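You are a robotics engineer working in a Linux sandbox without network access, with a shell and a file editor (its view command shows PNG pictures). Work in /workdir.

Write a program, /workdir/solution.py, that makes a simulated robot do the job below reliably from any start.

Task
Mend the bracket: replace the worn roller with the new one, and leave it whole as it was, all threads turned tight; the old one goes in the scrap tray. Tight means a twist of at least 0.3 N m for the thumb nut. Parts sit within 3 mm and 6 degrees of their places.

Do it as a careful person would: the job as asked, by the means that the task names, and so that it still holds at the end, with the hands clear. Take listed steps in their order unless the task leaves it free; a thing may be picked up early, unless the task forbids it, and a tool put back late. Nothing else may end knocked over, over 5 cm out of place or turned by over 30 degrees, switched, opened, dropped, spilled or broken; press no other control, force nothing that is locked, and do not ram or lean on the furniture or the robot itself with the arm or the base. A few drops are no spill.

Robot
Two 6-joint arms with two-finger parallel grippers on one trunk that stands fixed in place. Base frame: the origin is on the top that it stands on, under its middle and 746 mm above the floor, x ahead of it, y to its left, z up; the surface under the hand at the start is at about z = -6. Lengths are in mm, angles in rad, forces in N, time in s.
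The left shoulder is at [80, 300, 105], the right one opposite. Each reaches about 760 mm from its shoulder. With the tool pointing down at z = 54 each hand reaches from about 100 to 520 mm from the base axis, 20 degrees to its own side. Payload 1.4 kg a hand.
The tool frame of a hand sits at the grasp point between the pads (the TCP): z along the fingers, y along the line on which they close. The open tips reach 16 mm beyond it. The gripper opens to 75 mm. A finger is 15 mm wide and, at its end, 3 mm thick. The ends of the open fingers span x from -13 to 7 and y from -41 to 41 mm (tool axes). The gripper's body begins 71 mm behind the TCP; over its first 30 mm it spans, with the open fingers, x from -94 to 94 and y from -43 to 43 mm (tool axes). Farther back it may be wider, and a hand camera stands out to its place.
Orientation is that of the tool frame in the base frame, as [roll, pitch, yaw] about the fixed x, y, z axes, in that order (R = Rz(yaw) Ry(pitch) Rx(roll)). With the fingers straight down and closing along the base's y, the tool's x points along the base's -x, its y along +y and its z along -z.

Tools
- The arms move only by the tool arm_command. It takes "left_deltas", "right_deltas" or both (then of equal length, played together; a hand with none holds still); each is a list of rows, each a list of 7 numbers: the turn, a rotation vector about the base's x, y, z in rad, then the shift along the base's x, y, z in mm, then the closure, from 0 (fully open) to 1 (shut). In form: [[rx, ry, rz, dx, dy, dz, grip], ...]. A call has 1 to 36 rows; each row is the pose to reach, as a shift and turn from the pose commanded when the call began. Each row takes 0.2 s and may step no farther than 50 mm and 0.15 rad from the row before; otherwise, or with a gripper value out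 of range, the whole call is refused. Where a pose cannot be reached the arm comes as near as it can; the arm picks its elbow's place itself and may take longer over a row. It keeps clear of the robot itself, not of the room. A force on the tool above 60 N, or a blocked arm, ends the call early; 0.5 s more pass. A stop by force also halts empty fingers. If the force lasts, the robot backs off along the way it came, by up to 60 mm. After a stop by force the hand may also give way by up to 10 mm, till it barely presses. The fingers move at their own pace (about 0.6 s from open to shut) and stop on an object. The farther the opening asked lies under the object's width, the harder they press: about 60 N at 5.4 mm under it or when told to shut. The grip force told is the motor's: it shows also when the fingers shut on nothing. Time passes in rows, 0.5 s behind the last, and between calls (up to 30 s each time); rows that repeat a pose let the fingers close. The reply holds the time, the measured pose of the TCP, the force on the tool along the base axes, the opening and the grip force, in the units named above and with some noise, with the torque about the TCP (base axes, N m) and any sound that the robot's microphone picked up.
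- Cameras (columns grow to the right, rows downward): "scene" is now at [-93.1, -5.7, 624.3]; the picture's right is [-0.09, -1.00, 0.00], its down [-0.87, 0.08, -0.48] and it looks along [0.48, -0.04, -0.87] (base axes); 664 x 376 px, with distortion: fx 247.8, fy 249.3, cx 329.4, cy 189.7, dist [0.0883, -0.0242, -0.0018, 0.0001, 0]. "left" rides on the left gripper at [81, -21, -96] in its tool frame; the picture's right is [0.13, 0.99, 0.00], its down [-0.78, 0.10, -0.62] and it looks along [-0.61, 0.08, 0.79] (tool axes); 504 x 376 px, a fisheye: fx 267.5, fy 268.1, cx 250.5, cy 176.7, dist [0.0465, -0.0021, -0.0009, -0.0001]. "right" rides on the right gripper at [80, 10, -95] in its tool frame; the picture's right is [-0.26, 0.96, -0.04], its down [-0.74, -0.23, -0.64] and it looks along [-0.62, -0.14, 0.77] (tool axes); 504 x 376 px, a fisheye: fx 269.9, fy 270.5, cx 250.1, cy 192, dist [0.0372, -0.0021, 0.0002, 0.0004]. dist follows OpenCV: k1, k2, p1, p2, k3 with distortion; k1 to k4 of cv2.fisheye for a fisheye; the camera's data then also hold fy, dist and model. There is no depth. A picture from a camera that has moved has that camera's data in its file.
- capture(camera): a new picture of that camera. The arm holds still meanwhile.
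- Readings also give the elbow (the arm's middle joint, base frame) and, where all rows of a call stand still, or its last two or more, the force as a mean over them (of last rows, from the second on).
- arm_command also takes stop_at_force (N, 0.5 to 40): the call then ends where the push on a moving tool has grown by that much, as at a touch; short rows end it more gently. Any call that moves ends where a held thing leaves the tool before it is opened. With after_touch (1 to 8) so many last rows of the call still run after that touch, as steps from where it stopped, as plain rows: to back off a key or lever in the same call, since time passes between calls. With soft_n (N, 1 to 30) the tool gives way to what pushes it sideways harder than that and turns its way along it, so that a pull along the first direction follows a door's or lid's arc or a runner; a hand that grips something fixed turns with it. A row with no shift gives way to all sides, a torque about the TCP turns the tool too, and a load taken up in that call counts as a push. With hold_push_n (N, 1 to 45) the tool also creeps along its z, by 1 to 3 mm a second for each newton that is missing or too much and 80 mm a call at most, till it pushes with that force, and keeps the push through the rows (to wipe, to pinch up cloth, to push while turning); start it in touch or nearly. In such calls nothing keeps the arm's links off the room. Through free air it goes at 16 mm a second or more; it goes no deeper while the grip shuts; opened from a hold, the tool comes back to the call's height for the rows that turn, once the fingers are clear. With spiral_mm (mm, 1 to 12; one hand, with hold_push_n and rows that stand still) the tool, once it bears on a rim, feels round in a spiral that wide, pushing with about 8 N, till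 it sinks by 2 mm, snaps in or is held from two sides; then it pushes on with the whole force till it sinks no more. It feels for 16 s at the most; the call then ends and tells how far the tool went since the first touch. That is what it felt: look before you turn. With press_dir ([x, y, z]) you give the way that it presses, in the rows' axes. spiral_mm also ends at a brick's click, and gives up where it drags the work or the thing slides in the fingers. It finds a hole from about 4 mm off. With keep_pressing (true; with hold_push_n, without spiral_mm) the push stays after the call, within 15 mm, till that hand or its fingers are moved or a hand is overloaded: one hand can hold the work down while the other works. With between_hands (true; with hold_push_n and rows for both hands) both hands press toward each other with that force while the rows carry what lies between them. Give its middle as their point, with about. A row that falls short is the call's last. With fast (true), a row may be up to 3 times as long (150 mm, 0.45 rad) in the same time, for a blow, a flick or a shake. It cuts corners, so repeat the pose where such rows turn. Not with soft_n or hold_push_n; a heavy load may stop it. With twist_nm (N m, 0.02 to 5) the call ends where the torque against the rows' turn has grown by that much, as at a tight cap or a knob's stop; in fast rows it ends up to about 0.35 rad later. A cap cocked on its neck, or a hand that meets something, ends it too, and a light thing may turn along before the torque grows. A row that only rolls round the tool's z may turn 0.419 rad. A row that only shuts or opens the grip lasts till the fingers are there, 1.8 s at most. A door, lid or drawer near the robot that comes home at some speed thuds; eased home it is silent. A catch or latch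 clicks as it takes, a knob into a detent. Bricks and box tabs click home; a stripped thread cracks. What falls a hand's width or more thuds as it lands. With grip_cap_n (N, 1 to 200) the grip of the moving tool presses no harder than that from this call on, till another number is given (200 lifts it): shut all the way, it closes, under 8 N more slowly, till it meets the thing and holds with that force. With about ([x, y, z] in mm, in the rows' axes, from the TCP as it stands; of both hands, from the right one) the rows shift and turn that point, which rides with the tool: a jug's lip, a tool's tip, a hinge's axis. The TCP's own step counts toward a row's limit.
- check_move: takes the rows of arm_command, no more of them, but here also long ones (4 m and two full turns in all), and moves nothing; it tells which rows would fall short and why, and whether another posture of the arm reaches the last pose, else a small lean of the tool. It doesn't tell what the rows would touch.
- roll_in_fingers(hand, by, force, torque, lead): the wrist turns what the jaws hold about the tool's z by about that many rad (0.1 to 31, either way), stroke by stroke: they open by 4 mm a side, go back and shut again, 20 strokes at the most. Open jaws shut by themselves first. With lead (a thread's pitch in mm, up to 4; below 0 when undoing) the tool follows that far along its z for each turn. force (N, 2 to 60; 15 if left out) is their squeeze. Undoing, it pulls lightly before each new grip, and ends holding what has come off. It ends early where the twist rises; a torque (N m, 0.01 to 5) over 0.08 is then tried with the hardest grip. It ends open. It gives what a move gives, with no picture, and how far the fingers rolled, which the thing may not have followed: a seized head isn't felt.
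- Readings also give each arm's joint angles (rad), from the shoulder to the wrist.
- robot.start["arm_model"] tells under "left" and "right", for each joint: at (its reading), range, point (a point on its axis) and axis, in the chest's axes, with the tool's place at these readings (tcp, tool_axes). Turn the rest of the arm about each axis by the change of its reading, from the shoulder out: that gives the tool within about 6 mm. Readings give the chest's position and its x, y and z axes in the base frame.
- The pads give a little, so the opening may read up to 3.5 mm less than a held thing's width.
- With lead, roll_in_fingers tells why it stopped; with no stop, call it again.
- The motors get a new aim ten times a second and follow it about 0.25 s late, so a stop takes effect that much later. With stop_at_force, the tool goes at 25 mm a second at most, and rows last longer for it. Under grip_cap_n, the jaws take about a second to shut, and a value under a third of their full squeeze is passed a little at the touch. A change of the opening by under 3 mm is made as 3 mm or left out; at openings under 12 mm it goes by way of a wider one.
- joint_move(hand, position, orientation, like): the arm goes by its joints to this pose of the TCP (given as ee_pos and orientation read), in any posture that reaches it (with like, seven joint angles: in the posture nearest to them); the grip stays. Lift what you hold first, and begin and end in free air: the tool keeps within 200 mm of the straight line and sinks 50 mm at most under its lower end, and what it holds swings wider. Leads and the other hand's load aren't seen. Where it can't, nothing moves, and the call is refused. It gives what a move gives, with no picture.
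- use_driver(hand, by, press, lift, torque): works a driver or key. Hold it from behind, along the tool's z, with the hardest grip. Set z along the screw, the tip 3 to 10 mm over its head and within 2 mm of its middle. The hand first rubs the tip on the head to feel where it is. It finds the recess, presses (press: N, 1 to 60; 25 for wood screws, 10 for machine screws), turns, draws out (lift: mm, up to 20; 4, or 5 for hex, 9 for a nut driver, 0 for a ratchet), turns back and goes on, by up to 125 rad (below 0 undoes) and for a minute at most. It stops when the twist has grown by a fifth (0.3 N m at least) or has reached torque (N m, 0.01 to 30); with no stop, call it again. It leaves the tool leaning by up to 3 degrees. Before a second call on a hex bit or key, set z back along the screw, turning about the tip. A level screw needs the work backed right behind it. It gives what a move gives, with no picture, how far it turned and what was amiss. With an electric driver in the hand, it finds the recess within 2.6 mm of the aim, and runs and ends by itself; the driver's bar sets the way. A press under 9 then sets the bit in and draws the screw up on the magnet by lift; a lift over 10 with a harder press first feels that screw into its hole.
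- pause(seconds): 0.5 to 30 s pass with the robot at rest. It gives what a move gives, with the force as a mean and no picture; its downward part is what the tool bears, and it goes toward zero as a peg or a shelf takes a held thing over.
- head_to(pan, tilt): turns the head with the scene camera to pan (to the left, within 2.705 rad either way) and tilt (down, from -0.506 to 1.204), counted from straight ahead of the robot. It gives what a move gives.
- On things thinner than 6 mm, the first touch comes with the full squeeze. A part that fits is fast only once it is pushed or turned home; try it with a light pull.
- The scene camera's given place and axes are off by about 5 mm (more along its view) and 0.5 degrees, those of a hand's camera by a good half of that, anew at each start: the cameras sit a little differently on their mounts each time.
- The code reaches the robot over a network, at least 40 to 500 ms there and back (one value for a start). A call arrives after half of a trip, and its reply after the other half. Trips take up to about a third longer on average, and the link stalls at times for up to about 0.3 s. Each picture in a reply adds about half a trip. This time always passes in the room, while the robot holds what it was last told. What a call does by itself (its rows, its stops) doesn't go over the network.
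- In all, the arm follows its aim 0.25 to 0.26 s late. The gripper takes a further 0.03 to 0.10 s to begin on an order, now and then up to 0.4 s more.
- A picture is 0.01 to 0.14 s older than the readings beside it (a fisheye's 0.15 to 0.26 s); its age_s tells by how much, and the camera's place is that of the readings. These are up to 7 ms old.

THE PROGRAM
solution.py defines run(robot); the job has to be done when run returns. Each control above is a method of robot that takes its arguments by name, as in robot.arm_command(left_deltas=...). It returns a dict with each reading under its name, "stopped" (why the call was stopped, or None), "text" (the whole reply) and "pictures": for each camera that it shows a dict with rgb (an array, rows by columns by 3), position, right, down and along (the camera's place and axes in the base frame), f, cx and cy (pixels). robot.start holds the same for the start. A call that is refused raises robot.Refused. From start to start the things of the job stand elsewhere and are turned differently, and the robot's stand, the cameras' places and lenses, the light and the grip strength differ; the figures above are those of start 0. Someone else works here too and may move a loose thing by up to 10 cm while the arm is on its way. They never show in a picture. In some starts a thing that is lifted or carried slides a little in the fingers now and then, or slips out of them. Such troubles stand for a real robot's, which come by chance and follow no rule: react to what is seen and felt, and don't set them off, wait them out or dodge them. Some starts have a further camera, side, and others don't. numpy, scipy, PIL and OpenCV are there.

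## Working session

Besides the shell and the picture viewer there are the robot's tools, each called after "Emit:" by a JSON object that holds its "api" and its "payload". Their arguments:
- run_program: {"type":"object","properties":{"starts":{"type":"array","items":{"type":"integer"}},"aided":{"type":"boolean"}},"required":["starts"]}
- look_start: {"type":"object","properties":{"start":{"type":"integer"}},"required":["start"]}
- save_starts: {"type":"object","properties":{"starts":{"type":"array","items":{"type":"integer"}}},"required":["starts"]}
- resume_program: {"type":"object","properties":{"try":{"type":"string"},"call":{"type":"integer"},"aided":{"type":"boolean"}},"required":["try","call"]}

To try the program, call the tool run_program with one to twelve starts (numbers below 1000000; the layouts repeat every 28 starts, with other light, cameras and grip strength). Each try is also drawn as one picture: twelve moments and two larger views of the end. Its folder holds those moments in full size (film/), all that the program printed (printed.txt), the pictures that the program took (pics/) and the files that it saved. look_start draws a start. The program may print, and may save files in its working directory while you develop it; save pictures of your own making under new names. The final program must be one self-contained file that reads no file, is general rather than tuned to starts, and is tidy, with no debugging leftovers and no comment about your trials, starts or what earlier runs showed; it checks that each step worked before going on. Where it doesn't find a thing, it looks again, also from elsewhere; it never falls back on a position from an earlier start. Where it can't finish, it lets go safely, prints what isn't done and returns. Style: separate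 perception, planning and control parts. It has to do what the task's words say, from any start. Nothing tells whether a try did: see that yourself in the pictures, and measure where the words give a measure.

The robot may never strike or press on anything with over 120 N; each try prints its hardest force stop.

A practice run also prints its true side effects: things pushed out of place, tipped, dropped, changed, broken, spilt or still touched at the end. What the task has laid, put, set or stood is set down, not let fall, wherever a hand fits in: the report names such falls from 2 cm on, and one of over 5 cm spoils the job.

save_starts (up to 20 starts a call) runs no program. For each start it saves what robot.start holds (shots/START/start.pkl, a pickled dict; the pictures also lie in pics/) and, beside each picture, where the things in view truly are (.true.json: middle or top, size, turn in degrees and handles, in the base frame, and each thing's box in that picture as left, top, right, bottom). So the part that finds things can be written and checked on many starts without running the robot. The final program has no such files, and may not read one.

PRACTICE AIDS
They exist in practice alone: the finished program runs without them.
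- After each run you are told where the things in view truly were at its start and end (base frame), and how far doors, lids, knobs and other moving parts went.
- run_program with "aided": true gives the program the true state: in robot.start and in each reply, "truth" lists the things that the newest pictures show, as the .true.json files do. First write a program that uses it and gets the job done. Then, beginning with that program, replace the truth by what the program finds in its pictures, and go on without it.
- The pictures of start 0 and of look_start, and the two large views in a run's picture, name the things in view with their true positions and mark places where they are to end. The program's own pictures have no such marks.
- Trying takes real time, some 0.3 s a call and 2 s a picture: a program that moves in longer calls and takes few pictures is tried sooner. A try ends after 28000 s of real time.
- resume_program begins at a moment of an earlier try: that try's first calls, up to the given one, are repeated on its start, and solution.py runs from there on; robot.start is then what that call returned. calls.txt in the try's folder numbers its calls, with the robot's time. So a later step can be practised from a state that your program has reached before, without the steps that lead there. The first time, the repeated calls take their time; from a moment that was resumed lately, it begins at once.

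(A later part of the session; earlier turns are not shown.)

```bash
cd /workdir && cat src/a_geometry.py src/b_shapes.py src/c_parts.py
```

```text
"""Replaces the worn roller of a dryer roller bracket.

Lengths are in mm and angles in rad. The world frame lies close to the robot's base frame, with the
table top at z = 0. Poses are 4 x 4 matrices.
"""
import contextlib
import copy
import functools
import itertools
import re

import cv2
import numpy as np
from scipy import ndimage
from scipy.spatial.distance import cdist
from scipy.spatial.transform import Rotation

# ======================================================================================
# Geometry
# ======================================================================================

UP = np.array([0.0, 0.0, 1.0])
norm = np.linalg.norm
inv = np.linalg.inv


class Trouble(Exception):
    """A step has not worked."""


def score_of(option):
    return option[0]


def wrap(angle):
    return (angle + np.pi) % (2 * np.pi) - np.pi


def bearing(vector):
    return np.arctan2(vector[1], vector[0])


def along(angle):
    return np.array([np.cos(angle), np.sin(angle), 0.0])


def rotation(vector):
    return cv2.Rodrigues(np.asarray(vector, float))[0]


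def pose_of(shift=(0, 0, 0), turn=(0, 0, 0)):
    pose = np.eye(4)
    pose[:3, :3], pose[:3, 3] = rotation(turn), shift
    return pose


def flat_pose(x, y, yaw=0.0, z=0.0):
    return pose_of((x, y, z), (0, 0, yaw))


def nudge(six):
    return pose_of(six[:3], six[3:])


def six_of(pose):
    return np.r_[pose[:3, 3], Rotation.from_matrix(pose[:3, :3]).as_rotvec()]


def apply(pose, points):
    return np.asarray(points, float) @ pose[:3, :3].T + pose[:3, 3]


def raised(pose, height):
    return pose_of(UP * height) @ pose


def turned(pose, turn, pivot):
    return pose_of(pivot, turn) @ pose_of(-pivot) @ pose


def turn_between(start, end):
    return Rotation.from_matrix(end[:3, :3] @ start[:3, :3].T).as_rotvec()


def yaw_of(pose):
    return bearing(pose[:3, 0])


def is_upright(pose):
    return pose[2, 2] > 0.9


def levelled(pose):
    return flat_pose(*pose[:2, 3], yaw_of(pose), pose[2, 3])


def is_near(pose, other, distance):
    return norm((pose - other)[:3, 3]) < distance and norm(turn_between(pose, other)) < 0.3


def jacobian(function, x, step=1e-5):
    here = function(x)
    return np.stack([(function(x + step * e) - here) / step for e in np.eye(len(x))], -1)


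def spread(*sigmas):
    return np.diag(np.square(np.array(sigmas, float)))


# ======================================================================================
# Perception: the shapes of the things, at their nominal size
# ======================================================================================

# The way in which the colour changes from just outside an outline to just inside it.
RED, GREEN, DARK_GREEN, BLUE = (1, -0.6, -0.4), (-0.7, 1, -0.3), (-0.95, 0.75, -0.35), (-0.8, -0.2, 1)
YELLOW, LIGHT, DARK, DRAB = (0.55, 0.45, -1), (0.45, 0.55, 0.7), (-0.58, -0.58, -0.58), (-1.3, 0.2, -0.3)
EITHER = (0, 0, 0)


class Solid:
    """An upright profile of (radius, height) pairs, swept round a point or a core rectangle.

    With a single pair it is a flat mark, which at height 0 is on the underside. Without a tint it
    only hides what lies behind it.
    """

    def __init__(self, profile, tint, at=(0, 0), core=(0, 0), gap=3.0):
        self.profile, self.tint = np.array(profile, float), tint
        self.at, self.core = np.array(at, float), np.array(core, float)
        self.is_mark = len(profile) == 1
        self.radius, self.middle = self.profile[:, 0].max(), np.r_[self.at, self.profile[:, 1].mean()]
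        self.width = 2 * (self.radius + self.core[1])
        steps = max(3, round(self.radius * np.pi / 2 / gap)) if self.radius > 0 else 0
        angles = (np.arange(4 * steps) + 0.5) * np.pi / 2 / max(steps, 1)
        normals = [(np.cos(a), np.sin(a)) for a in angles]
        corners = [np.sign(n) for n in normals]
        for axis, order in ((0, 1), (1, -1)):
            count = round(self.core[axis] / gap * 1.2)
            for side in (1, -1):
                corners += [((2 * k + 1) / count - 1, side)[::order] for k in range(count)]
                normals += [(0, side)[::order]] * count
        self.corners = np.array(corners)
        self.normals = np.c_[normals, np.zeros(len(normals))]

    def outline(self, eye):
        """Edge points with their tangents and outward ways, and which of them the eye sees."""
        out = self.normals
        foot = np.c_[self.corners * self.core + self.at, np.zeros(len(out))]
        rise = np.diff(self.profile, axis=0)
        faces = np.vstack([[0, -1], rise[:, ::-1] * [1, -1] / norm(rise, axis=1)[:, None], [0, 1]])
        pieces = []
        for (radius, height), below, above in zip(self.profile, faces, faces[1:]):
            points = foot + radius * out + height * UP
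            sight = np.c_[((eye - points) * out).sum(1), eye[2] - points[:, 2]]
            seen = (sight[:, 1] > 0) == (height > 0) if self.is_mark else (sight @ below) * (sight @ above) < 0
            slant = (1, 0) if self.is_mark else below + above
            pieces.append((points, np.cross(UP, out), slant[0] * out + slant[1] * UP, seen))
        if not self.core.any():
            toward = eye[:2] - self.at
            for (radius, height), (wider, higher) in zip(self.profile, rise):
                cosine = (radius + wider * (eye[2] - height) / higher) / max(norm(toward), 1e-6)
                share = np.array([[0.2], [0.5], [0.8]])
                for side in (1, -1):
                    way = along(bearing(toward) + side * np.arccos(np.clip(cosine, -1, 1)))
                    slope = way * wider + UP * higher
                    points = np.r_[self.at, height] + way * radius + share * slope
                    pieces.append((points, np.tile(slope / higher, (3, 1)), np.tile(way, (3, 1)),
                                   np.full(3, abs(cosine) < 0.9 and higher > 4)))
        return [np.concatenate(column) for column in zip(*pieces)]

    def hides(self, eye, points, margin):
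        """Which of the points lie behind this solid."""
        sight = eye - points
        climb = np.where(np.abs(sight[:, 2]) < 1e-6, 1e-6, sight[:, 2])
        ends = np.sort(np.clip((self.profile[[0, -1], 1:] - points[:, 2]) / climb, 0.003, 1), axis=0)
        shares = ends[0] + np.linspace(0, 1, 9)[:, None] * (ends[1] - ends[0])
        off = points[:, :2] + shares[..., None] * sight[:, :2] - self.at
        distance = norm(np.maximum(np.abs(off) - self.core, 0), axis=2).min(0)
        return (distance < self.radius + margin) & (ends[1] > ends[0])

    def distance(self, points):
        aside = norm(np.maximum(np.abs(points[..., :2] - self.at) - self.core, 0), axis=-1) - self.radius
        above = np.maximum(points[..., 2] - self.profile[-1, 1], self.profile[0, 1] - points[..., 2])
        return np.hypot(np.maximum(aside, 0), np.maximum(above, 0))

    def tinted(self, tint):
        twin = copy.copy(self)
        twin.tint = None if self.tint is None else tint
        return twin


def gap_to(model, size, points):
    """How far each point is from the nearest solid of a model, a list of (solids, world pose) pairs."""
    gap = np.full(points.shape[:-1], 1000.0)
    for solids, pose in model:
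        local = apply(inv(pose), points) / size
        for solid in solids:
            if not solid.is_mark:
                gap = np.minimum(gap, solid.distance(local) * size)
    return gap


def drum(radius, low, high, bevel=0.0):
    if not bevel:
        return [(radius, low), (radius, high)]
    return [(radius - bevel, low), (radius, low + bevel), (radius, high - bevel), (radius - bevel, high)]


def hole(radius, height, tint, at=(0, 0)):
    return Solid([(radius, height)], -np.array(tint), at, gap=1.8)


def bore(radius, height, tint, x=0.0):
    return [hole(radius, end, tint, (x, 0)) for end in (0, height)]


class Kind:
    """A sort of part: its solids from its underside up, where the fingertips go and how hard they squeeze.

    It is looked for by the colour of one solid, its cue. Its falls are the rolls and pitches at which it
    may come to rest other than level and upright. A soft part may be squashed by no more than its give.
    """

    def __init__(self, solids, colour, grip_height, squeeze, grip_x=0.0, holes=(0.0,),
                 cue=0, falls=((np.pi / 2, 0),), give=np.inf):
        body = solids[0]
        self.solids, self.colour, self.squeeze = solids, colour, squeeze
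        self.holes, self.cue, self.falls, self.give = holes, solids[cue], falls, give
        self.grip_point = np.array([grip_x, 0.0, grip_height])
        self.is_round = not body.core.any()
        self.middle, self.width, self.body_top = body.middle, body.width, body.profile[-1, 1]
        rims = [solid.outline(1000 * UP)[0] for solid in solids]
        self.body_hull, self.hull = rims[0], np.vstack(rims)
        self.height = self.hull[:, 2].max()
        self.mounted = [body.tinted(colour) if cue == 0 else body]  # how it looks on the bracket, its holes filled
        self.mounted += [solid for solid in solids[1:] if solid.radius > 7 or solid.at[0] not in holes]

    def shows(self, colour):
        return max(np.dot(colour, self.colour), np.dot(colour, self.solids[0].tint)) > 0.2

    def span(self, grasp):
        """Its size between the fingers of a tool at this pose in its frame."""
        return self.width if abs(grasp[2, 1]) < 0.7 else self.body_top

    def pinched(self, grasp, size):
        """A tool's pose in the part's frame once the fingers have squared and centred it."""
        across, point = grasp[:3, 1], np.r_[self.grip_point[:2], self.middle[2]] * size
        axis = across * ([1, 1, 0] if self.is_round else np.abs(across) == np.abs(across).max())
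        axis /= norm(axis)
        grasp = turned(grasp, np.cross(across, axis) / np.sinc(np.arccos(min(across @ axis, 1)) / np.pi), point)
        grasp = pose_of(axis * (axis @ (point - grasp[:3, 3]))) @ grasp
        return flat_pose(0, 0, np.pi / 2 - bearing(axis)) @ grasp if self.is_round else grasp

    def resting(self, pose, size, level=0.0):
        """The pose, raised or lowered till the part touches a level."""
        return raised(pose, level - apply(pose, self.hull * size)[:, 2].min())


# The bracket's frame lies on the table under the middle of the plate; the idler sits on the post at -x.
POST_X, PIN_X, PULLEY_X = 95.0, -58.0, -15.9
PLATE_TOP, SHANK_TOP, PIN_TOP, POST_TOP = 15.45, 67.2, 86.3, 109.0
THREAD_PITCH, THREAD_LENGTH = 1.25, 6.3

POSTS = [Solid(drum(*section), None, (x, 0)) for x in (-POST_X, POST_X)
         for section in ((11, PLATE_TOP, 24), (6, 24, SHANK_TOP), (4, SHANK_TOP, POST_TOP))]
PLATE = [Solid([(0, PLATE_TOP)], EITHER, core=(149.9, 59.9)),
         Solid([(0, PLATE_TOP)], EITHER, (0, -41.9), core=(50.2, 8.2)),
         Solid(drum(1, 0, PLATE_TOP - 0.5), None, core=(149, 59), gap=50),
         *(hole(3.4, PLATE_TOP, LIGHT, (x, y)) for x in (-138.4, 138.4) for y in (-42, 42)), *POSTS]

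ROLLER = Kind([Solid(drum(27.75, 0, 24.2, 2), BLUE), *bore(21.2, 24.2, BLUE)], BLUE, 14.0, 25)
WORN_ROLLER = Kind([Solid(drum(27.75, 0, 24.2, 2), EITHER), *bore(21.2, 24.2, DARK)], DRAB, 14.0, 25)
RING = Kind([Solid(drum(14.65, 0, 8.1), YELLOW, gap=2), *bore(6.3, 8.1, LIGHT)], YELLOW, 3.5, 40)
SPACER = Kind([Solid(drum(11.05, 0, 12.1), EITHER, gap=2), *bore(6.25, 12.1, LIGHT)], LIGHT, 5.0, 20)
BUSH = Kind([Solid(drum(11.45, 0, 8.8), DARK_GREEN, gap=2), *bore(4.4, 8.8, LIGHT)], GREEN, 3.5, 15, give=3.5)
NUT = Kind([Solid(drum(14.55, 5.8, 20, 1), RED, gap=2), *bore(3.9, 20, RED), Solid(drum(9, 0, 5.8), None)],
           RED, 9.5, 20, falls=((np.pi / 2, 0), (np.pi, 0)))
BRACE = Kind([Solid(drum(11.2, 0, 10), DARK, core=(100.7, 3.5)), Solid(drum(12, 10, 18.1), None, (POST_X, 0)),
              *bore(4.5, 10, LIGHT, -POST_X), *bore(4.5, 18.1, LIGHT, POST_X),
              Solid([(2.8, 17)], LIGHT, (PIN_X, 0), gap=1.2)], DARK, 2.5, 50, holes=(-POST_X, POST_X),
             falls=((0, 0), (np.pi / 2, 0), (-np.pi / 2, 0), (np.pi, 0)))
IDLER = Kind([Solid(drum(7.3, 0, 8), YELLOW, (-57.5, 0), core=(44.5, 5.55)), *bore(3.55, 8, YELLOW, PIN_X),
              *bore(4.5, 8, YELLOW, -POST_X), Solid(drum(21, 8.9, 31.4), EITHER, (PULLEY_X, 0)),
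              Solid(drum(6.05, 31.4, 32.6), DARK, (PULLEY_X, 0), gap=2)], LIGHT, 3.3, 50, -70.0, (-POST_X, PIN_X),
             cue=-2, falls=((0, 0), (0.9, -0.1), (-0.9, -0.1), (np.pi / 2, -0.1), (-np.pi / 2, -0.1), (np.pi, -0.3)))

TRAY_FLOOR, TRAY_HEIGHT = 4.0, 27.0
TRAY = [Solid(drum(2, 0, TRAY_FLOOR - 0.5), None, core=(66, 56), gap=50)]
TRAY += [Solid(drum(3, 0, TRAY_HEIGHT), None, at, core, gap=50) for side in (1, -1)
         for at, core in (((0, 55 * side), (65, 0)), ((65 * side, 0), (0, 55)))]

# What sits on a post from the bottom up, each with the height of its underside.
SEATS = {ROLLER: 23.8, WORN_ROLLER: 23.8, RING: 48.4, SPACER: 56.5, BRACE: 69.0, IDLER: 79.0, BUSH: 87.1, NUT: 96.0}
```

```bash
cd /workdir && cat src/d_photo.py src/e_calib.py src/f_overhead.py
```

```text
# ======================================================================================
# Perception: pictures
# ======================================================================================

class Lens:
    """Maps between points in a camera's frame and its pixels."""

    def __init__(self, picture):
        self.focal = np.array([picture["f"], picture.get("fy", picture["f"])], float)
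        self.centre = np.array([picture["cx"], picture["cy"]], float)
        self.fisheye = picture.get("model") == "fisheye"
        self.k = np.r_[picture.get("dist", []), np.zeros(5)][:5]

    def _bend(self, angle):
        return 1 + angle ** 2 * np.polyval(self.k[3::-1], angle ** 2)

    def project(self, points):
        if self.fisheye:
            off = np.hypot(points[..., 0], points[..., 1]) + 1e-9
            angle = np.arctan2(off, points[..., 2])
            flat = points[..., :2] * (angle * self._bend(np.minimum(angle, 1.3)) / off)[..., None]
        else:
            k1, k2, p1, p2, k3 = self.k
            x, y = np.moveaxis(points[..., :2] / np.maximum(points[..., 2:], 1.0), -1, 0)
            r2 = np.minimum(x * x + y * y, 2.6)
            gain = 1 + r2 * (k1 + r2 * (k2 + r2 * k3)) + 2 * (p1 * y + p2 * x).clip(-0.1, 0.1)
            flat = np.stack([x * gain + p2 * r2, y * gain + p1 * r2], -1)
        return flat * self.focal + self.centre

    def rays(self, pixels):
        flat = (np.asarray(pixels, float) - self.centre) / self.focal
        if self.fisheye:
            angle = off = norm(flat, axis=-1, keepdims=True) + 1e-9
            for _ in range(8):
                angle = off / self._bend(angle)
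            return np.concatenate([flat * np.sin(angle) / off, np.cos(angle)], -1)
        rays = np.concatenate([flat, np.ones_like(flat[..., :1])], -1)
        for _ in range(12):
            rays[..., :2] -= 0.8 * (self.project(rays) - pixels) / self.focal
        return rays / norm(rays, axis=-1, keepdims=True)


def stated_pose(picture):
    pose = pose_of(picture["position"])
    axes = np.array([picture["right"], picture["down"], picture["along"]]).T
    pose[:3, :3] = Rotation.from_matrix(axes).as_matrix()
    return pose


class Match:
    """How a model lies on a picture: its offset from the guess, how firmly, and how well."""

    def __init__(self, offset, information, pull, fitting):
        self.offset, self.information, self.pull = offset, information, pull
        self.count = len(fitting)
        self.quality = fitting.sum() / max(self.count, 12)


class Photo:
    """A picture and the pose of its camera."""

    def __init__(self, picture, camera):
        self.lens, self.camera = Lens(picture), camera
        self.rgb = cv2.GaussianBlur(np.asarray(picture["rgb"], np.float32), (0, 0), 0.5)
        self.blocked = np.ones(self.rgb.shape[:2], np.uint8)
        self.blocked[5:-5, 5:-5] = 0

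    def pixels(self, points):
        return self.lens.project(apply(inv(self.camera), points))

    def on_level(self, pixels, height):
        """Where the rays through these pixels cross a level plane."""
        rays = self.lens.rays(pixels) @ self.camera[:3, :3].T
        return self.camera[:3, 3] + rays * (height - self.camera[2, 3]) / np.minimum(rays[..., 2:], -1e-3)

    def block(self, corners, margin=4):
        """Leaves out what a convex piece of the robot covers."""
        share = np.linspace(0, 1, 5)[:, None, None, None]
        points = (corners[:, None] * share + corners[None] * (1 - share)).reshape(-1, 3)
        hull = cv2.convexHull(self.pixels(points).clip(-3000, 3000).round().astype(np.int32))
        cv2.fillConvexPoly(self.blocked, hull, 1)
        cv2.polylines(self.blocked, [hull], True, 1, 2 * margin)

    def without(self, hulls):
        """This photo with what some clouds of points cover left out."""
        photo = copy.copy(self)
        photo.blocked = self.blocked.copy()
        for hull in hulls:
            if self.shows(hull).any():
                photo.block(hull[::len(hull) // 30 + 1], 2)
        return photo

    def block_balls(self, centres, radii):
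        local = apply(inv(self.camera), centres)
        depths = norm(local, axis=1) if self.lens.fisheye else local[:, 2]
        for point, radius, depth in zip(local, radii, depths):
            if point[2] > 0.3 * norm(point):
                centre = tuple(int(c) for c in self.lens.project(point))
                cv2.circle(self.blocked, centre, int(self.lens.focal[0] * radius / depth) + 1, 1, -1)

    @staticmethod
    def pick(image, pixels):
        column, row = np.moveaxis(pixels.round().astype(int), -1, 0)
        return image[row.clip(0, image.shape[0] - 1), column.clip(0, image.shape[1] - 1)]

    def shows(self, points):
        return self.pick(self.blocked, self.pixels(points)) == 0

    def unhidden(self, points, model, size, owners=None, margin=0.8):
        """Which of the points neither the robot nor a solid of the model hides."""
        clear, number = self.shows(points), 0
        for solids, pose in model:
            back = inv(pose)
            eye = apply(back, self.camera[:3, 3]) / size
            local = apply(back, points) / size
            for solid in solids:
                asked = clear if owners is None else clear & (owners != number)
                if not solid.is_mark:
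                    clear[np.flatnonzero(asked)[solid.hides(eye, local[asked], margin)]] = False
                number += 1
        return clear

    def edges(self, model, size, others=()):
        """The model's visible edge points, with their outward normals in the picture and tints."""
        columns = []
        for solids, pose in model:
            eye = apply(inv(pose), self.camera[:3, 3]) / size
            for solid in solids:
                points, tangents, outward, seen = solid.outline(eye)
                seen = seen & (solid.tint is not None)
                tint = EITHER if solid.tint is None else solid.tint
                columns.append((apply(pose, points[seen] * size), tangents[seen] @ pose[:3, :3].T,
                                outward[seen] @ pose[:3, :3].T, np.tile(tint, (seen.sum(), 1)),
                                np.full(seen.sum(), len(columns))))
        points, tangents, outward, tints, owners = (np.concatenate(c) for c in zip(*columns))
        keep = self.unhidden(points, list(model) + list(others), size, owners)
        points, pixels = points[keep], self.pixels(points[keep])
        normals = self.normals(points, tangents[keep])
        sense = (normals * (self.pixels(points + 0.1 * outward[keep]) - pixels)).sum(1)
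        return points, normals * np.sign(sense)[:, None], tints[keep]

    def normals(self, points, tangents):
        way = self.pixels(points + 0.1 * tangents) - self.pixels(points)
        return way[:, ::-1] * [1, -1] / (norm(way, axis=1, keepdims=True) + 1e-12)

    @staticmethod
    def contrast(change, tints):
        return np.where(tints.any(-1), (change * tints).sum(-1), norm(change, axis=-1))

    def snap(self, pixels, normals, tints, reach):
        """The likeliest edge along each normal, and a weight from 0 to 1 for it."""
        steps = np.arange(-reach - 1.5, reach + 1.6, 0.5)
        profile = 0
        for side in (-1, 0, 1):
            line = (pixels + side * normals[:, ::-1] * [1, -1])[:, None] + normals[:, None] * steps[:, None]
            profile = profile + cv2.remap(self.rgb, line.astype(np.float32), None, cv2.INTER_CUBIC,
                                          borderMode=cv2.BORDER_REPLICATE) / 3
        response = self.contrast((profile[:, :-4] - profile[:, 4:]) / 2, tints[:, None])
        before, peak, after, steps = response[:, :-2], response[:, 1:-1], response[:, 2:], steps[3:-3]
        merit = np.sqrt(np.abs(peak)) * np.exp(-(steps / reach) ** 2)
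        merit *= (peak >= before) & (peak > after) & (peak > 3.5)
        best = np.arange(len(pixels)), merit.argmax(1)
        found = merit[best] > 0
        between = 0.25 * (before - after)[best] / np.minimum((before - 2 * peak + after)[best], -1e-6)
        shift = (steps[best[1]] + between) * found
        return pixels + normals * shift[:, None], np.minimum(peak[best] / 12, 1) * found

    def slopes(self, points, frame):
        """How the points' pixels move with the six small motions of the frame."""
        return jacobian(lambda six: self.pixels(apply(frame @ nudge(six) @ inv(frame), points)), np.zeros(6))

    def guesses(self, edges_at, frame, doubt, count):
        """A few offsets within the doubt at which the edges lie on the picture's gradients."""
        rows, columns = np.gradient(cv2.GaussianBlur(self.rgb, (0, 0), 2.0), axis=(0, 1))
        gradient = np.stack([columns, rows], -1) * (self.blocked == 0)[..., None, None]
        points, normals, tints = edges_at(np.eye(4))
        random = np.random.default_rng(0)
        some = random.permutation(len(points))[:160]
        local, normals, tints = apply(inv(frame), points[some]), normals[some], tints[some]
        root = np.linalg.cholesky(doubt)
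        best = np.zeros((1, 6))
        for width, many in ((1.2, 3000), (0.3, 1200), (0.1, 800)):
            offsets = np.vstack([best, best[np.arange(many) % len(best)]
                                 + random.normal(0, width, (many, 6)) @ root.T])
            turned = Rotation.from_rotvec(offsets[:, 3:]).as_matrix() @ local.T
            pixels = self.pixels(apply(frame, turned.transpose(0, 2, 1) + offsets[:, None, :3]))
            change = -(self.pick(gradient, pixels) * normals[:, None].astype(np.float32)).sum(-1)
            order = np.argsort(-self.contrast(change, tints).clip(-3, 8).sum(1))[:20]
            best, pixels = offsets[order], pixels[order]
        kept = [0]
        for k in range(1, len(best)):
            if min(np.abs(pixels[k] - pixels[j]).mean() for j in kept) > 2:
                kept.append(k)
        return list(best[kept[:count]])

    def refine(self, edges_at, frame, doubt, offset, reaches):
        prior = inv(doubt)
        for reach in reaches:
            moved = frame @ nudge(offset)
            points, normals, tints = edges_at(moved @ inv(frame))
            if len(points) < 6:
                return Match(offset, np.zeros((6, 6)), np.zeros(6), np.zeros(len(points)))
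            pixels = self.pixels(points)
            found, trust = self.snap(pixels, normals, tints, reach)
            slopes = (self.slopes(points, moved) * normals[..., None]).sum(1)
            wanted = ((found - pixels) * normals).sum(1) + slopes @ offset
            variance = 0.15 + 0.001 * len(points)  # neighbouring edge points share their errors
            for width in (0.6, 0.4, 0.3, 0.3, 0.3):
                miss = wanted - slopes @ offset
                weighted = slopes.T * trust / (1 + (miss / (width * reach)) ** 2) ** 1.5 / variance
                offset = np.linalg.solve(weighted @ slopes + prior, weighted @ wanted)
        return Match(offset, weighted @ slopes, weighted @ wanted, np.sqrt(trust) * (np.abs(miss) < 1.0))

    def match_edges(self, edges_at, frame, doubt, good):
        """Fits edges whose frame is uncertain by the covariance doubt; searches if the fit is not good."""
        best = self.refine(edges_at, frame, doubt, np.zeros(6), (5, 3, 2, 2))
        if best.quality < good and len(edges_at(np.eye(4))[0]) >= 6:
            for offset in self.guesses(edges_at, frame, doubt, 3):
                other = self.refine(edges_at, frame, doubt, offset, (6, 4, 3, 2, 2))
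                best = max(best, other, key=lambda match: match.quality)
        return best

    def match(self, model, size, doubt, others=(), good=1.0):
        """Fits a model, moved as one piece about the frame of its first member."""
        def edges_at(motion):
            return self.edges([(solids, motion @ pose) for solids, pose in model], size, others)
        return self.match_edges(edges_at, model[0][1], doubt, good)


# ======================================================================================
# Perception: the hand in its own camera
# ======================================================================================

TIP = 16.0
FULL_OPENING = 75.0
# Cross sections of a finger in the tool frame: rear and front x, inner and outer y from its pad, z.
FINGER = np.array([(-7.0, 6.06, -0.09, 2.76, 15.95), (-30.1, 5.93, 1.11, 7.6, -10.77),
                   (-59.7, 6.13, 2.65, 21.65, -45.0), (-76.0, 6.2, 3.0, 29.0, -62.0), (-80.0, 6.2, 3.0, 29.0, -75.0)])
PALM = np.array([(x, y, z) for x in (-90, 8) for y in (-70, 70) for z in (-68, -130)], float)


def hand_pieces(opening):
    """The corners of convex pieces that cover the gripper, in the tool frame."""
    return [PALM] + [np.array([(x, side * (opening / 2 + y), cut[4]) for cut in cuts for x in cut[:2] for y in cut[2:4]])
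                     for side in (1, -1) for cuts in (FINGER[:2], FINGER[1:])]


def finger_outline(opening):
    """Points and tangents on the outline that the open fingers show to their camera."""
    points, tangents = [], []
    for side in (1, -1):
        def corner(cut, x, y):
            return np.array([FINGER[cut, x], side * (opening / 2 + FINGER[cut, y]), FINGER[cut, 4]])
        rear = corner(0, 0, 2)
        chain = [rear + 0.8 * (corner(2, 0, 2) - rear), rear, corner(0, 1, 2), corner(0, 1, 3),
                 corner(1, 1, 3), corner(2, 1, 3)]
        for start, end, count in zip(chain, chain[1:], (24, 4, 1, 12, 20)):
            points += [start + (end - start) * (k + 1) / (count + 1) for k in range(count)]
            tangents += [side * (end - start) / norm(end - start)] * count
    return np.array(points), np.array(tangents)


def find_mount(picture, stated, opening):
    """The camera's true pose in the tool frame, from the fingers' outline, and the fit's quality."""
    photo = Photo(picture, stated)
    points, tangents = finger_outline(opening)

    def edges_at(motion):
        moved = apply(motion, points)
        return moved, photo.normals(moved, tangents @ motion[:3, :3].T), np.tile(DARK, (len(points), 1))
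    match = photo.match_edges(edges_at, stated, spread(2.5, 2.5, 4, 0.004, 0.004, 0.004), 1.1)
    return stated @ inv(nudge(match.offset)), match.quality


# ======================================================================================
# Perception: where the hands truly are
# ======================================================================================

JOINTS = [0, 1, 3, 4, 5, 6]  # the readings list a fixed joint among the six that move
TABLE_UNDER_BASE = 4.0


class Chain:
    """The kinematics of one arm as its motors tell them."""

    def __init__(self, start, side):
        model, chest = start["arm_model"][side], np.array(start["chest position"])
        self.rest = np.array(model["at"])[JOINTS]
        self.limits = np.array(model["range"])[JOINTS]
        self.pivots = np.array(model["point"])[JOINTS] + chest
        axes = np.array(model["axis"])[JOINTS]
        self.axes = axes / norm(axes, axis=1, keepdims=True)
        self.rest_tool = pose_of(np.array(model["tcp"]) + chest)
        self.rest_tool[:3, :3] = Rotation.from_matrix(np.array(model["tool_axes"]).T).as_matrix()
        self.foot = self.pivots[0] * [1, 1, 0]

    def forward(self, angles):
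        """The tool's pose, and the joints' pivots and axes."""
        motion, pivots, axes = np.eye(4), [], []
        for pivot, axis, turn in zip(self.pivots, self.axes, angles - self.rest):
            pivots.append(motion[:3, :3] @ pivot + motion[:3, 3])
            axes.append(motion[:3, :3] @ axis)
            step = pose_of(turn=axis * turn)
            step[:3, 3] = pivot - step[:3, :3] @ pivot
            motion = motion @ step
        return motion @ self.rest_tool, np.array(pivots), np.array(axes)

    def inverse(self, pose, angles=None):
        """Joint angles for a pose, regardless of their limits; None if it is too far."""
        if angles is None:
            swing = bearing(pose[:3, 3] - self.foot)
            heading = bearing(np.cross(pose[:3, 1], UP))
            angles = self.rest.copy()
            angles[[0, 5]] = np.array([swing, wrap(heading - swing)]) * np.sign(self.axes[[0, 5], 2])
        for _ in range(40):
            tool, pivots, axes = self.forward(angles)
            turn = cv2.Rodrigues(pose[:3, :3] @ tool[:3, :3].T)[0][:, 0]
            miss = np.r_[pose[:3, 3] - tool[:3, 3], 200 * turn]
            if norm(miss) < 0.01:
                return angles
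            slopes = np.hstack([np.cross(axes, tool[:3, 3] - pivots), 200 * axes])
            step = np.linalg.solve(slopes @ slopes.T + 10 * np.eye(6), slopes @ miss)
            angles = angles + step * min(1, 0.4 / np.abs(step).max())
        return None

    def slack(self, angles):
        """How far the nearest joint is from its limit."""
        return np.minimum(angles - self.limits[:, 0], self.limits[:, 1] - angles).min()

    def loads(self, angles):
        """The torque of the arm's own weight on each joint, roughly, in N m."""
        tool, pivots, axes = self.forward(angles)
        centres = np.array([pivots[0], (pivots[1] + pivots[2]) / 2, (pivots[2] + pivots[3]) / 2,
                            pivots[3], pivots[4], pivots[5] + 40 * tool[:3, 2]])
        weights = np.triu(np.tile([0, 12.0, 9.0, 5.0, 4.0, 8.0], (6, 1))) / 1000
        levers = weights @ centres - weights.sum(1)[:, None] * pivots
        return levers[:, 0] * axes[:, 1] - levers[:, 1] * axes[:, 0]


class Calibration:
    """A Kalman filter over each arm's errors, the size of the things and the bracket's place.

    An arm errs by its joints' zeros, their sag under load, the seat of its base, the seat of its
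    camera, and the play in its joints, which is new after each move.
    """

    ARM_DOUBT = dict(zero=[0.01, 0.015, 0.015, 0.04, 0.04, 0.04], sag=[1e-5, 0.001, 0.002, 0.003, 0.003, 1e-5],
                     base=[7, 7, 6, 0.015, 0.015, 0.015], mount=[0.15] * 3 + [0.001] * 3,
                     play=[0.002, 0.0008, 0.001, 0.001, 0.0012, 0.002])
    USUAL_SAG = [0, 0.0006, 0.0015, 0.011, 0.005, 0]

    def __init__(self, start):
        self.chains = {side: Chain(start, side) for side in ("left", "right")}
        self.mounts = {}
        doubts = {(side, name): sigmas for side in self.chains for name, sigmas in self.ARM_DOUBT.items()}
        doubts.update(size=[0.04], bracket=[8, 8, 0.04])
        ends = np.cumsum([len(sigmas) for sigmas in doubts.values()])
        self.slots = {key: np.arange(end - len(doubts[key]), end) for key, end in zip(doubts, ends)}
        self.state = np.zeros(ends[-1])
        self.doubt = spread(*np.concatenate(list(doubts.values())))
        self.state[self.slots["size"]] = 0.96
        for side in self.chains:
            self.state[self.slots[side, "sag"]] = self.USUAL_SAG
            self.state[self.slots[side, "base"][2]] = TABLE_UNDER_BASE

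    @property
    def size(self):
        return self.state[self.slots["size"][0]]

    @property
    def bracket(self):
        return flat_pose(*self.state[self.slots["bracket"]])

    def reset(self, key, values, sigmas):
        slot = self.slots[key]
        self.state[slot] = values
        self.doubt[slot] = self.doubt[:, slot] = 0
        self.doubt[slot, slot] = np.square(sigmas)

    def place_bracket(self, pose):
        self.reset("bracket", [*pose[:2, 3], yaw_of(pose)], [8, 8, 0.04])

    def loosen(self, key, sigmas):
        self.doubt[self.slots[key], self.slots[key]] += np.square(sigmas)

    def arm_moved(self, side):
        self.reset((side, "play"), 0, self.ARM_DOUBT["play"])

    def _errors(self, side, angles, state):
        zero, sag, play = (state[self.slots[side, name]] for name in ("zero", "sag", "play"))
        return zero + play + sag * self.chains[side].loads(angles)

    def tool(self, side, angles, state=None):
        """The tool's true pose at these joint readings."""
        state = self.state if state is None else state
        bent = angles + self._errors(side, angles, state)
        return nudge(state[self.slots[side, "base"]]) @ self.chains[side].forward(bent)[0]

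    def camera(self, side, angles, state=None):
        state = self.state if state is None else state
        return self.tool(side, angles, state) @ nudge(state[self.slots[side, "mount"]]) @ self.mounts[side]

    def angles_for(self, side, tool, near=None):
        """The joint readings at which the tool truly has this pose; None if it is too far."""
        bent = self.chains[side].inverse(inv(nudge(self.state[self.slots[side, "base"]])) @ tool, near)
        if bent is None:
            return None
        angles = bent - self._errors(side, bent, self.state)
        return bent - self._errors(side, angles, self.state)

    def sensitivity(self, side, angles):
        """How the bracket seems to move in the hand's camera with the state."""
        def seen(state):
            pose = inv(self.camera(side, angles, state)) @ flat_pose(*state[self.slots["bracket"]])
            pose[:3, 3] *= self.size / state[self.slots["size"][0]]
            return pose
        back = inv(seen(self.state))
        change = jacobian(lambda state: back @ seen(state), self.state)
        return change[[0, 1, 2, 2, 0, 1], [3, 3, 3, 1, 2, 0]]

    def learn(self, sensitivity, match):
        """Takes in a match of the bracket."""
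        shared = self.doubt @ sensitivity.T
        gain = shared @ inv(np.eye(6) + match.information @ sensitivity @ shared)
        self.state = self.state + gain @ match.pull
        self.doubt = self.doubt - gain @ match.information @ shared.T
        self.doubt = (self.doubt + self.doubt.T) / 2


# ======================================================================================
# Perception: the table seen from above
# ======================================================================================

CELL = 3.0
GRID = np.stack(np.meshgrid(np.arange(-120, 780, CELL), np.arange(-750, 750, CELL), [0.0], indexing="ij"), -1)[:, :, 0]


def at_cells(chart, points):
    cells = ((points - GRID[0, 0])[..., :2] / CELL).round().astype(int).clip(0, np.array(chart.shape[:2]) - 1)
    return chart[cells[..., 0], cells[..., 1]]


class Blob:
    """A patch of one colour: how strong it is, its middle, its long side's bearing and its extent."""

    def __init__(self, strength, points):
        middle, extent, degrees = cv2.minAreaRect(points[:, :2].astype(np.float32))
        self.strength, self.middle = strength, np.r_[middle, 0.0]
        self.yaw = np.radians(degrees + 90 * (extent[1] > extent[0]))
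        self.width, self.length = np.sort(extent) + CELL

    def likeness(self, solid):
        ratios = np.array([self.length, self.width]) / (2 * (solid.radius + solid.core))
        return np.sqrt(self.strength) * np.minimum(ratios, 1 / ratios).prod()


class Overhead:
    """The logarithmic colours of a photo, laid out on a level plane."""

    def __init__(self, photo, level):
        points = GRID + UP * level
        sight = points - photo.camera[:3, 3]
        self.seen = photo.shows(points) & (-sight[..., 2] > 0.36 * norm(sight, axis=-1))
        self.seen &= sight @ photo.camera[:3, 2] > 0.56 * norm(sight, axis=-1)
        rgb = cv2.remap(photo.rgb, photo.pixels(points).astype(np.float32), None, cv2.INTER_LINEAR)
        self.colours = np.log(rgb + 12)

    def smooth(self, chart, width):
        seen = self.seen.astype(np.float32)
        return cv2.GaussianBlur(chart * seen, (0, 0), width / CELL) / (cv2.GaussianBlur(seen, (0, 0), width / CELL) + 1e-6)

    def plain(self, sample, steepest):
        """The cells that form one even surface with most of the sample cells, shadows of a soft slope aside."""
        sample = sample & self.seen
        if sample.sum() < 100:
            return np.zeros_like(self.seen)
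        change = self.colours - np.median(self.colours[sample], axis=0)
        change = np.array([self.smooth(change[..., k], 2.5) for k in range(3)])
        light = change.mean(0)
        slope = norm(np.gradient(change, CELL, axis=(1, 2)), axis=0).max(0)
        even = self.seen & (norm(change - light, axis=0) < 0.16) & (np.abs(light) < 0.8) & (slope < steepest)
        labels = ndimage.label(ndimage.binary_opening(even, iterations=2))[0]
        return (labels > 0) & (np.bincount(labels[sample], minlength=labels.max() + 1) > 0.06 * sample.sum())[labels]

    def blobs(self, colour, width, count, where=True):
        """The patches, of about this width, that stand out most by a colour from what is round them."""
        seen, signal = self.seen & where, self.colours @ np.float32(colour)
        signal = np.where(self.seen, self.smooth(signal, 2), self.smooth(signal, 2 * width))
        around = cv2.medianBlur((128 + 24 * (signal - np.median(signal[self.seen]))).clip(0, 255).astype(np.uint8),
                                2 * int(2 * width / CELL) + 1)
        signal = ndimage.grey_closing(signal - np.median(signal[self.seen]), 5) - (around - 127.5) / 24
        merit, found = self.smooth(np.maximum(signal, 0) * seen, width / 4) * seen, []
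        while len(found) < count and merit.max() > 0.12:
            peak = np.unravel_index(merit.argmax(), merit.shape)
            distance = norm(GRID - GRID[peak], axis=-1)
            labels = ndimage.label(seen & ((signal > 0.55 * merit[peak]) | (distance < width / 3)) & (distance < 260))[0]
            patch = labels == labels[peak]
            found.append(Blob(merit[peak], GRID[patch]))
            merit[ndimage.binary_dilation(patch, iterations=3) | (distance < width)] = 0
        return found


def bracket_guesses(photo):
    """Poses of the bracket that pairs of nut-like patches suggest."""
    nuts = [blob for blob in Overhead(photo, 106).blobs(NUT.colour, NUT.width, 8) if blob.length < 70]
    return [flat_pose(*(a.middle + b.middle)[:2] / 2, bearing(b.middle - a.middle))
            for a in nuts for b in nuts if abs(norm(b.middle - a.middle) - 1.92 * POST_X) < 25]


def find_tray(photo):
    """The pose of the scrap tray, if the photo shows all of it."""
    for blob in Overhead(photo, TRAY_HEIGHT / 2).blobs(RED, 80, 3):
        if 95 < blob.width < 160 and 115 < blob.length < 185 and blob.strength > 0.3:
            return flat_pose(*blob.middle[:2], blob.yaw)
    return None
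```

```bash
cd /workdir && cat src/g_scene.py
```

```text
# ======================================================================================
# Perception: where the things are
# ======================================================================================

FOUND = 0.72  # the share of a part's edges that has to show in a picture
UNSEATED = 0.01  # the rise of a part that is at its seat but not known to be home


class Part:
    """One part. It is held by an arm, on its post at some rise over its seat, lying at a pose, or lost."""

    def __init__(self, name, kind, post=0.0, rise=0.0):
        self.name, self.kind, self.post, self.rise = name, kind, post, rise
        self.pose = self.holder = self.grip = self.first_grip = self.grip_doubt = self.last_at = None
        self.holes, self.decoys, self.is_askew = {post + x for x in kind.holes}, [], False

    @property
    def seated(self):
        return self.rise == 0 and not self.holder

    @property
    def span(self):
        return self.kind.span(inv(self.grip))

    def take(self, arm, grasp):
        self.grip = self.first_grip = inv(grasp)
        self.grip_doubt = spread(1.0, 0.3, 0.5, 0.005, 0.008, 1e-4 if self.kind.is_round else 0.006)
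        self.holder, self.pose, self.rise, self.is_askew, arm.load = arm, None, None, False, self

    def lose(self, pose):
        self.pose, self.rise, self.last_at = None, None, pose[:3, 3]


class Scene:
    """What is known of the bracket, its parts, the tray and the table, and the looking that updates it."""

    def __init__(self, robot, calibration, arms):
        self.robot, self.calibration, self.arms = robot, calibration, arms
        self.parts = {(kind, post): Part(name, kind, post) for post in (-POST_X, POST_X) for name, kind in (
            ("retaining ring", RING), ("spacer", SPACER), ("bush", BUSH), ("thumb nut", NUT))}
        self.parts[BRACE, 0] = Part("axle brace", BRACE)
        self.parts[IDLER, 0] = Part("idler arm", IDLER)
        self.tray, self.bracket_found = None, False
        self.bare = np.zeros(GRID.shape[:2], bool)
        self.fixed_cameras = [name for name in robot.start["pictures"] if name not in calibration.chains]
        for arm in arms:
            mount, quality = find_mount(robot.start["pictures"][arm.side], arm.stated_mount, arm.opening)
            calibration.mounts[arm.side] = mount if quality > 0.5 else arm.stated_mount

    @property
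    def size(self):
        return self.calibration.size

    def on_bracket(self, x, z, y=0.0):
        return self.calibration.bracket @ pose_of(np.array([x, y, z]) * self.size)

    def seat(self, part):
        return self.on_bracket(part.post, SEATS[part.kind])

    def pose(self, part):
        if part.holder:
            return part.holder.tool @ part.grip
        return part.pose if part.rise is None else raised(self.seat(part), part.rise)

    def bracket_model(self, but=None):
        parts = [part for part in self.parts.values() if part.seated and part is not but]
        return [(PLATE, self.calibration.bracket)] + [(part.kind.mounted, self.seat(part)) for part in parts]

    def loose_model(self, but=None, held=True):
        parts = [part for part in self.parts.values() if part is not but and not part.seated
                 and (held if part.holder else self.pose(part) is not None)]
        return [(part.kind.solids, self.pose(part)) for part in parts] + [(TRAY, self.tray)] * (self.tray is not None)

    def over_plate(self, point):
        return (np.abs(apply(inv(self.calibration.bracket), point)[:2]) < PLATE[0].core * self.size).all()

    def in_tray(self, part):
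        return part.pose is not None and (np.abs((inv(self.tray) @ part.pose)[:2, 3]) < TRAY[0].core).all()

    def photo(self, arm, picture=None):
        picture = picture or arm.picture()
        photo = Photo(picture, self.calibration.camera(arm.side, arm.angles))
        for corners in hand_pieces(arm.opening):
            photo.block(apply(arm.tool, corners), 3)
        for other in self.arms:
            if other is not arm:
                photo.block_balls(*other.balls())
        return photo

    def fixed_photos(self, pictures=None):
        for name in self.fixed_cameras:
            picture = (pictures or self.robot.capture(camera=name)["pictures"])[name]
            photo = Photo(picture, raised(stated_pose(picture), TABLE_UNDER_BASE))
            for arm in self.arms:
                photo.block_balls(*arm.balls())
            yield photo

    def find_bracket(self, photo, guesses=None, doubt=spread(5, 5, 15, 0.01, 0.01, 0.03)):
        """Looks for the bracket near some guesses, or for the whole of it anywhere in a photo."""
        best, found = 0.62, None
        back = inv(self.calibration.bracket)
        for guess in guesses or bracket_guesses(photo):
            model = [(solids, guess @ back @ pose) for solids, pose in self.bracket_model()]
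            match = photo.match(model, self.size, doubt, good=0.7)
            if match.quality > best and match.count > 150:
                pose = guess @ nudge(match.offset)
                best, found = match.quality, flat_pose(*photo.on_level(photo.pixels(pose[:3, 3]), 0)[:2], yaw_of(pose))
        if found is not None:
            self.calibration.place_bracket(found)
            self.bracket_found = True
        return found is not None

    def follow_bracket(self, photo):
        guesses = [self.calibration.bracket @ flat_pose(0, 0, yaw) for yaw in (0, -0.3, 0.3, -0.6, 0.6)]
        return self.find_bracket(photo, guesses, spread(45, 45, 8, 0.01, 0.01, 0.1))

    def look_at_bracket(self, arm, shifts=(1, 10, 50)):
        """Corrects the calibration by a picture of the bracket, which may have shifted. None if it isn't seen."""
        calibration, picture = self.calibration, arm.picture()
        photo = self.photo(arm, picture)
        sensitivity = calibration.sensitivity(arm.side, arm.angles)

        def doubt(shift):
            return sensitivity @ calibration.doubt @ sensitivity.T + spread(shift, shift, 0, 0, 0, shift / 200)

        def surprise(shift):
            return match.offset @ np.linalg.solve(doubt(shift), match.offset) + np.linalg.slogdet(doubt(shift))[1]
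        for shift in shifts:
            match = photo.match(self.bracket_model(), self.size, doubt(shift), self.loose_model(), good=0.75)
            if match.count * match.quality > 40 and match.quality > 0.6:
                calibration.loosen("bracket", min(shifts, key=surprise) * np.array([1, 1, 1 / 200]))
                calibration.learn(sensitivity, match)
                return self.photo(arm, picture)
        return None

    def blueness(self, pose, photos):
        """How blue the tyre of a roller at this pose looks."""
        samples = []
        for photo in photos:
            eye = apply(inv(pose), photo.camera[:3, 3])
            band = [along(bearing(eye) + a) * 25 + UP * np.clip(eye[2], 6, 18) for a in np.linspace(-0.9, 0.9, 15)]
            points = apply(pose, np.array(band) * self.size)
            points = points[photo.unhidden(points, self.bracket_model(), self.size)]
            samples += list(np.log(photo.pick(photo.rgb, photo.pixels(points)) + 12) @ BLUE)
        return np.median(samples) if samples else np.nan

    def name_rollers(self, photos):
        """Tells the worn roller from the sound one, whose tyre is blue, and adds them and the new one."""
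        blueness = {post: self.blueness(self.on_bracket(post, SEATS[ROLLER]), photos) for post in (-POST_X, POST_X)}
        if not abs(blueness[POST_X] - blueness[-POST_X]) > 0.3:
            raise Trouble("the worn roller can't be told from the sound one")
        post = min(blueness, key=blueness.get)
        self.parts[ROLLER, -post] = Part("sound roller", ROLLER, -post)
        self.parts[ROLLER, post] = Part("new roller", ROLLER, post, rise=None)
        self.parts[WORN_ROLLER, post] = Part("worn roller", WORN_ROLLER, post)
        return post

    def chart_table(self, photo):
        """Adds the bare table top that a photo shows to the chart, and passes the photo on."""
        if self.bracket_found:
            beside = (np.abs(apply(inv(self.calibration.bracket), GRID)[..., :2]) - PLATE[0].core).max(-1)
            self.bare |= Overhead(photo, 0).plain((self.bare | (beside < 80)) & (beside > 10), 0.011) & (beside > 0)
        return photo

    def room(self):
        """For each cell, its distance from places that aren't known to be free of tall things; negative in them."""
        known = gap_to(self.bracket_model()[:1] + self.loose_model(held=False), self.size, GRID) < 25
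        unknown = ndimage.binary_opening(~(self.bare | known), iterations=7)
        return ndimage.distance_transform_edt(~unknown, CELL) - ndimage.distance_transform_edt(unknown, CELL)

    def is_free(self, kind, pose, photo):
        """Whether the table is still bare where a part is to lie. If not, the chart loses that place."""
        under = gap_to([(kind.solids, pose)], self.size, GRID) < 8
        points = GRID[under][photo.unhidden(GRID[under], self.bracket_model() + self.loose_model(), self.size, margin=7)]
        free = (~at_cells(Overhead(photo, 0).plain(self.bare, 0.024), points)).sum() < 12
        self.bare &= free | ~under
        return free

    def hints(self, part, photo):
        """Patches that look like a part, each as its pixel, the level under it and its bearing."""
        kind, supports = part.kind, self.bracket_model() + [(TRAY, self.tray)] * (self.tray is not None)
        levels, half = np.arange(100.0, -1, -1)[:, None], kind.cue.middle[2]
        alike = [apply(self.pose(other), other.kind.hull * self.size) for other in self.parts.values()
                 if other is not part and other.kind.shows(kind.colour) and self.pose(other) is not None]
        overhead = Overhead(self.chart_table(photo).without(alike), half)
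        blobs = overhead.blobs(kind.colour, kind.cue.width, 30, self.room() > -kind.cue.width)
        for blob in sorted(blobs, key=lambda blob: -blob.likeness(kind.cue)):
            pixel = photo.pixels(blob.middle + UP * half)
            ray = photo.on_level(pixel, levels + half)
            first = np.argmax((gap_to(supports, self.size, ray - UP * half) < 1) | (levels[:, 0] == 0))
            if blob.likeness(kind.cue) > 0.2 and gap_to(supports, self.size, ray[first]) > 1 and \
                    all(norm(ray[first] - decoy) > 25 for decoy in part.decoys):
                yield pixel, levels[first, 0], blob.yaw

    def could_lie(self, part, pose, others):
        """Whether a part at this pose rests on something, and isn't sunk into it."""
        hull = apply(pose, part.kind.hull * self.size)
        return -8 < np.minimum(hull[:, 2], gap_to(others, self.size, hull)).min() < 7 and \
            gap_to(others, self.size, apply(pose, part.kind.middle * self.size)) > 0

    def fit(self, part, photo, guess, doubts, least_shown):
        """The quality and the pose of a loose part's match near a guess that errs along and about level axes."""
        kind, others = part.kind, self.bracket_model() + self.loose_model(but=part)
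        frame = levelled(guess @ pose_of(kind.cue.middle * self.size))
        if norm((frame - photo.camera)[:3, 3]) > 17 * kind.width or \
                photo.shows(apply(guess, kind.hull * self.size)).mean() < least_shown:
            return 0, guess
        sight = np.linspace(apply(guess, kind.hull[::8] * self.size), photo.camera[:3, 3], 20)
        near = [([solid], pose) for solids, pose in others for solid in solids
                if gap_to([([solid], pose)], self.size, sight).min() < 25]
        match = photo.match([([], frame), (kind.solids, guess)], self.size, spread(*doubts), near, good=0.85)
        pose = frame @ nudge(match.offset) @ inv(frame) @ guess
        credible = match.count > kind.width and (np.abs(match.offset) < 4 * np.array(doubts))[2:].all()
        if kind in (ROLLER, WORN_ROLLER):
            credible &= (self.blueness(pose, [photo]) > 0.25) == (kind is ROLLER)
        quality = match.quality * (credible and self.could_lie(part, pose, others))
        return quality, levelled(pose) if pose[2, 2] > np.cos(0.04) else pose

    def fits(self, part, photo, hint, fall=None):
        """Fits of a part at a hint, as it would lie level and upright, or after a fall."""
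        kind, (pixel, level, yaw), (roll, pitch) = part.kind, hint, fall or (0, 0)
        lie = kind.resting(pose_of(turn=(0, pitch, 0)) @ pose_of(turn=(roll, 0, 0)), self.size, level)
        middle = apply(lie, kind.cue.middle * self.size)
        if not kind.is_round:
            turns, turn = (2, 0.08) if kind.cue.core.any() else (12, 0.18)
            doubts = (10, 6, 6, 0.25, 0.08, turn) if fall else (10, 6, 2, 0.01, 0.01, turn)
        elif abs(lie[2, 2]) < 0.5:
            turns, doubts = 8, (3, 3, 1, 0.1, 1e-4, 0.25)
        else:
            turns, doubts = 1, (5, 5, 1, 0.002, 0.002, 1e-4)
        for turn in np.arange(turns) * 2 * np.pi / turns:
            place = flat_pose(*photo.on_level(pixel, middle[2])[:2], yaw + turn)
            quality, pose = self.fit(part, photo, place @ flat_pose(*-middle[:2]) @ lie, doubts, 0.8)
            yield quality - 0.06 * bool(fall), pose

    def refit(self, part, photo):
        """The fit of a part near where it lay last, which needs less proof than a new find."""
        tilt = 0.002 if part.pose[2, 2] > 0.9999 else 0.05
        doubts = (4, 4, 0.5, tilt, tilt, tilt) if part.kind.is_round else (4, 4, 2, tilt + 0.008, tilt + 0.008, 0.03)
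        quality, pose = self.fit(part, photo, part.pose, doubts, 0.3)
        return quality + (0.17 if part.kind.is_round else 0.1) * is_upright(pose), pose

    def spot(self, part, photo):
        """Looks for a loose part in a photo, first where it lay last, and notes its pose."""
        best = (0, None) if part.pose is None else self.refit(part, photo)
        if best[0] < FOUND or not is_upright(best[1]):
            hints, room = list(itertools.islice(self.hints(part, photo), 4)), self.room()
            for falls, hint in itertools.product(([None], part.kind.falls), hints):
                fits = (fit for fall in falls if best[0] < 0.9 for fit in self.fits(part, photo, hint, fall))
                best = max([best, *(fit for fit in fits if at_cells(room, fit[1][:3, 3]) > -part.kind.width / 3)],
                           key=score_of)
        if best[0] >= FOUND:
            part.pose = best[1]
        return best[0] >= FOUND

    def spot_tray(self, photo):
        tray = find_tray(photo)
        self.tray = self.tray if tray is None else tray
        return tray is not None

    def gauge(self, part, photo):
        """Measures how a held part sits in the fingers. Tells whether it was seen there."""
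        model = [([solid.tinted(EITHER) for solid in part.kind.solids], self.pose(part))]
        loose = spread(3, 0.5, 3, 0.01, 0.04, 1e-4 if part.kind.is_round else 0.015)
        match = photo.match(model, self.size, loose, good=0.85)
        if match.quality < 0.55 or match.offset[2] > 5 or norm(match.offset[:3]) > 12:
            return False
        expected = six_of(inv(part.grip) @ part.first_grip)
        surprise = match.offset - expected
        if surprise @ np.linalg.solve(part.grip_doubt + inv(match.information + inv(loose)), surprise) > 30:
            part.first_grip = part.grip = part.grip @ nudge(match.offset)
        else:
            firmness = inv(part.grip_doubt)
            part.grip = part.grip @ nudge(np.linalg.solve(match.information + firmness, match.pull + firmness @ expected))
        return True

    def match_on_post(self, part, photo, rise, doubt):
        model = [(part.kind.mounted, raised(self.seat(part), rise))]
        others = self.bracket_model(but=part) + self.loose_model(but=part)
        tilt = 0.02 if rise else 0.005
        return photo.match(model, self.size, spread(0.4, 0.4, doubt, tilt, tilt, 0.005), others, good=0.85)

    def height_over_seat(self, part, photo):
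        """How far a part that is on its post stands above its seat; None if it isn't seen there."""
        best = 0.48, None
        for guess in np.arange(0, POST_TOP - SEATS[part.kind], 8):
            if best[0] < 0.8:
                match = self.match_on_post(part, photo, guess, 4)
                rise = guess + match.offset[2]
                best = max(best, ((match.quality - 0.15 * bool(guess)) * (rise > -4), rise), key=score_of)
        return best[1]

    def missing_under(self, part, photo):
        """The part on which this one is to lie, if a photo shows that it is gone."""
        below = [other for other in self.parts.values()
                 if other.seated and other.last_at is not None and other.holes & part.holes]
        for other in sorted(below, key=lambda other: SEATS[other.kind])[-1:]:
            match = self.match_on_post(other, photo, 0, 2)
            if match.count >= 15 and match.quality < 0.25:
                return other
        return None
```

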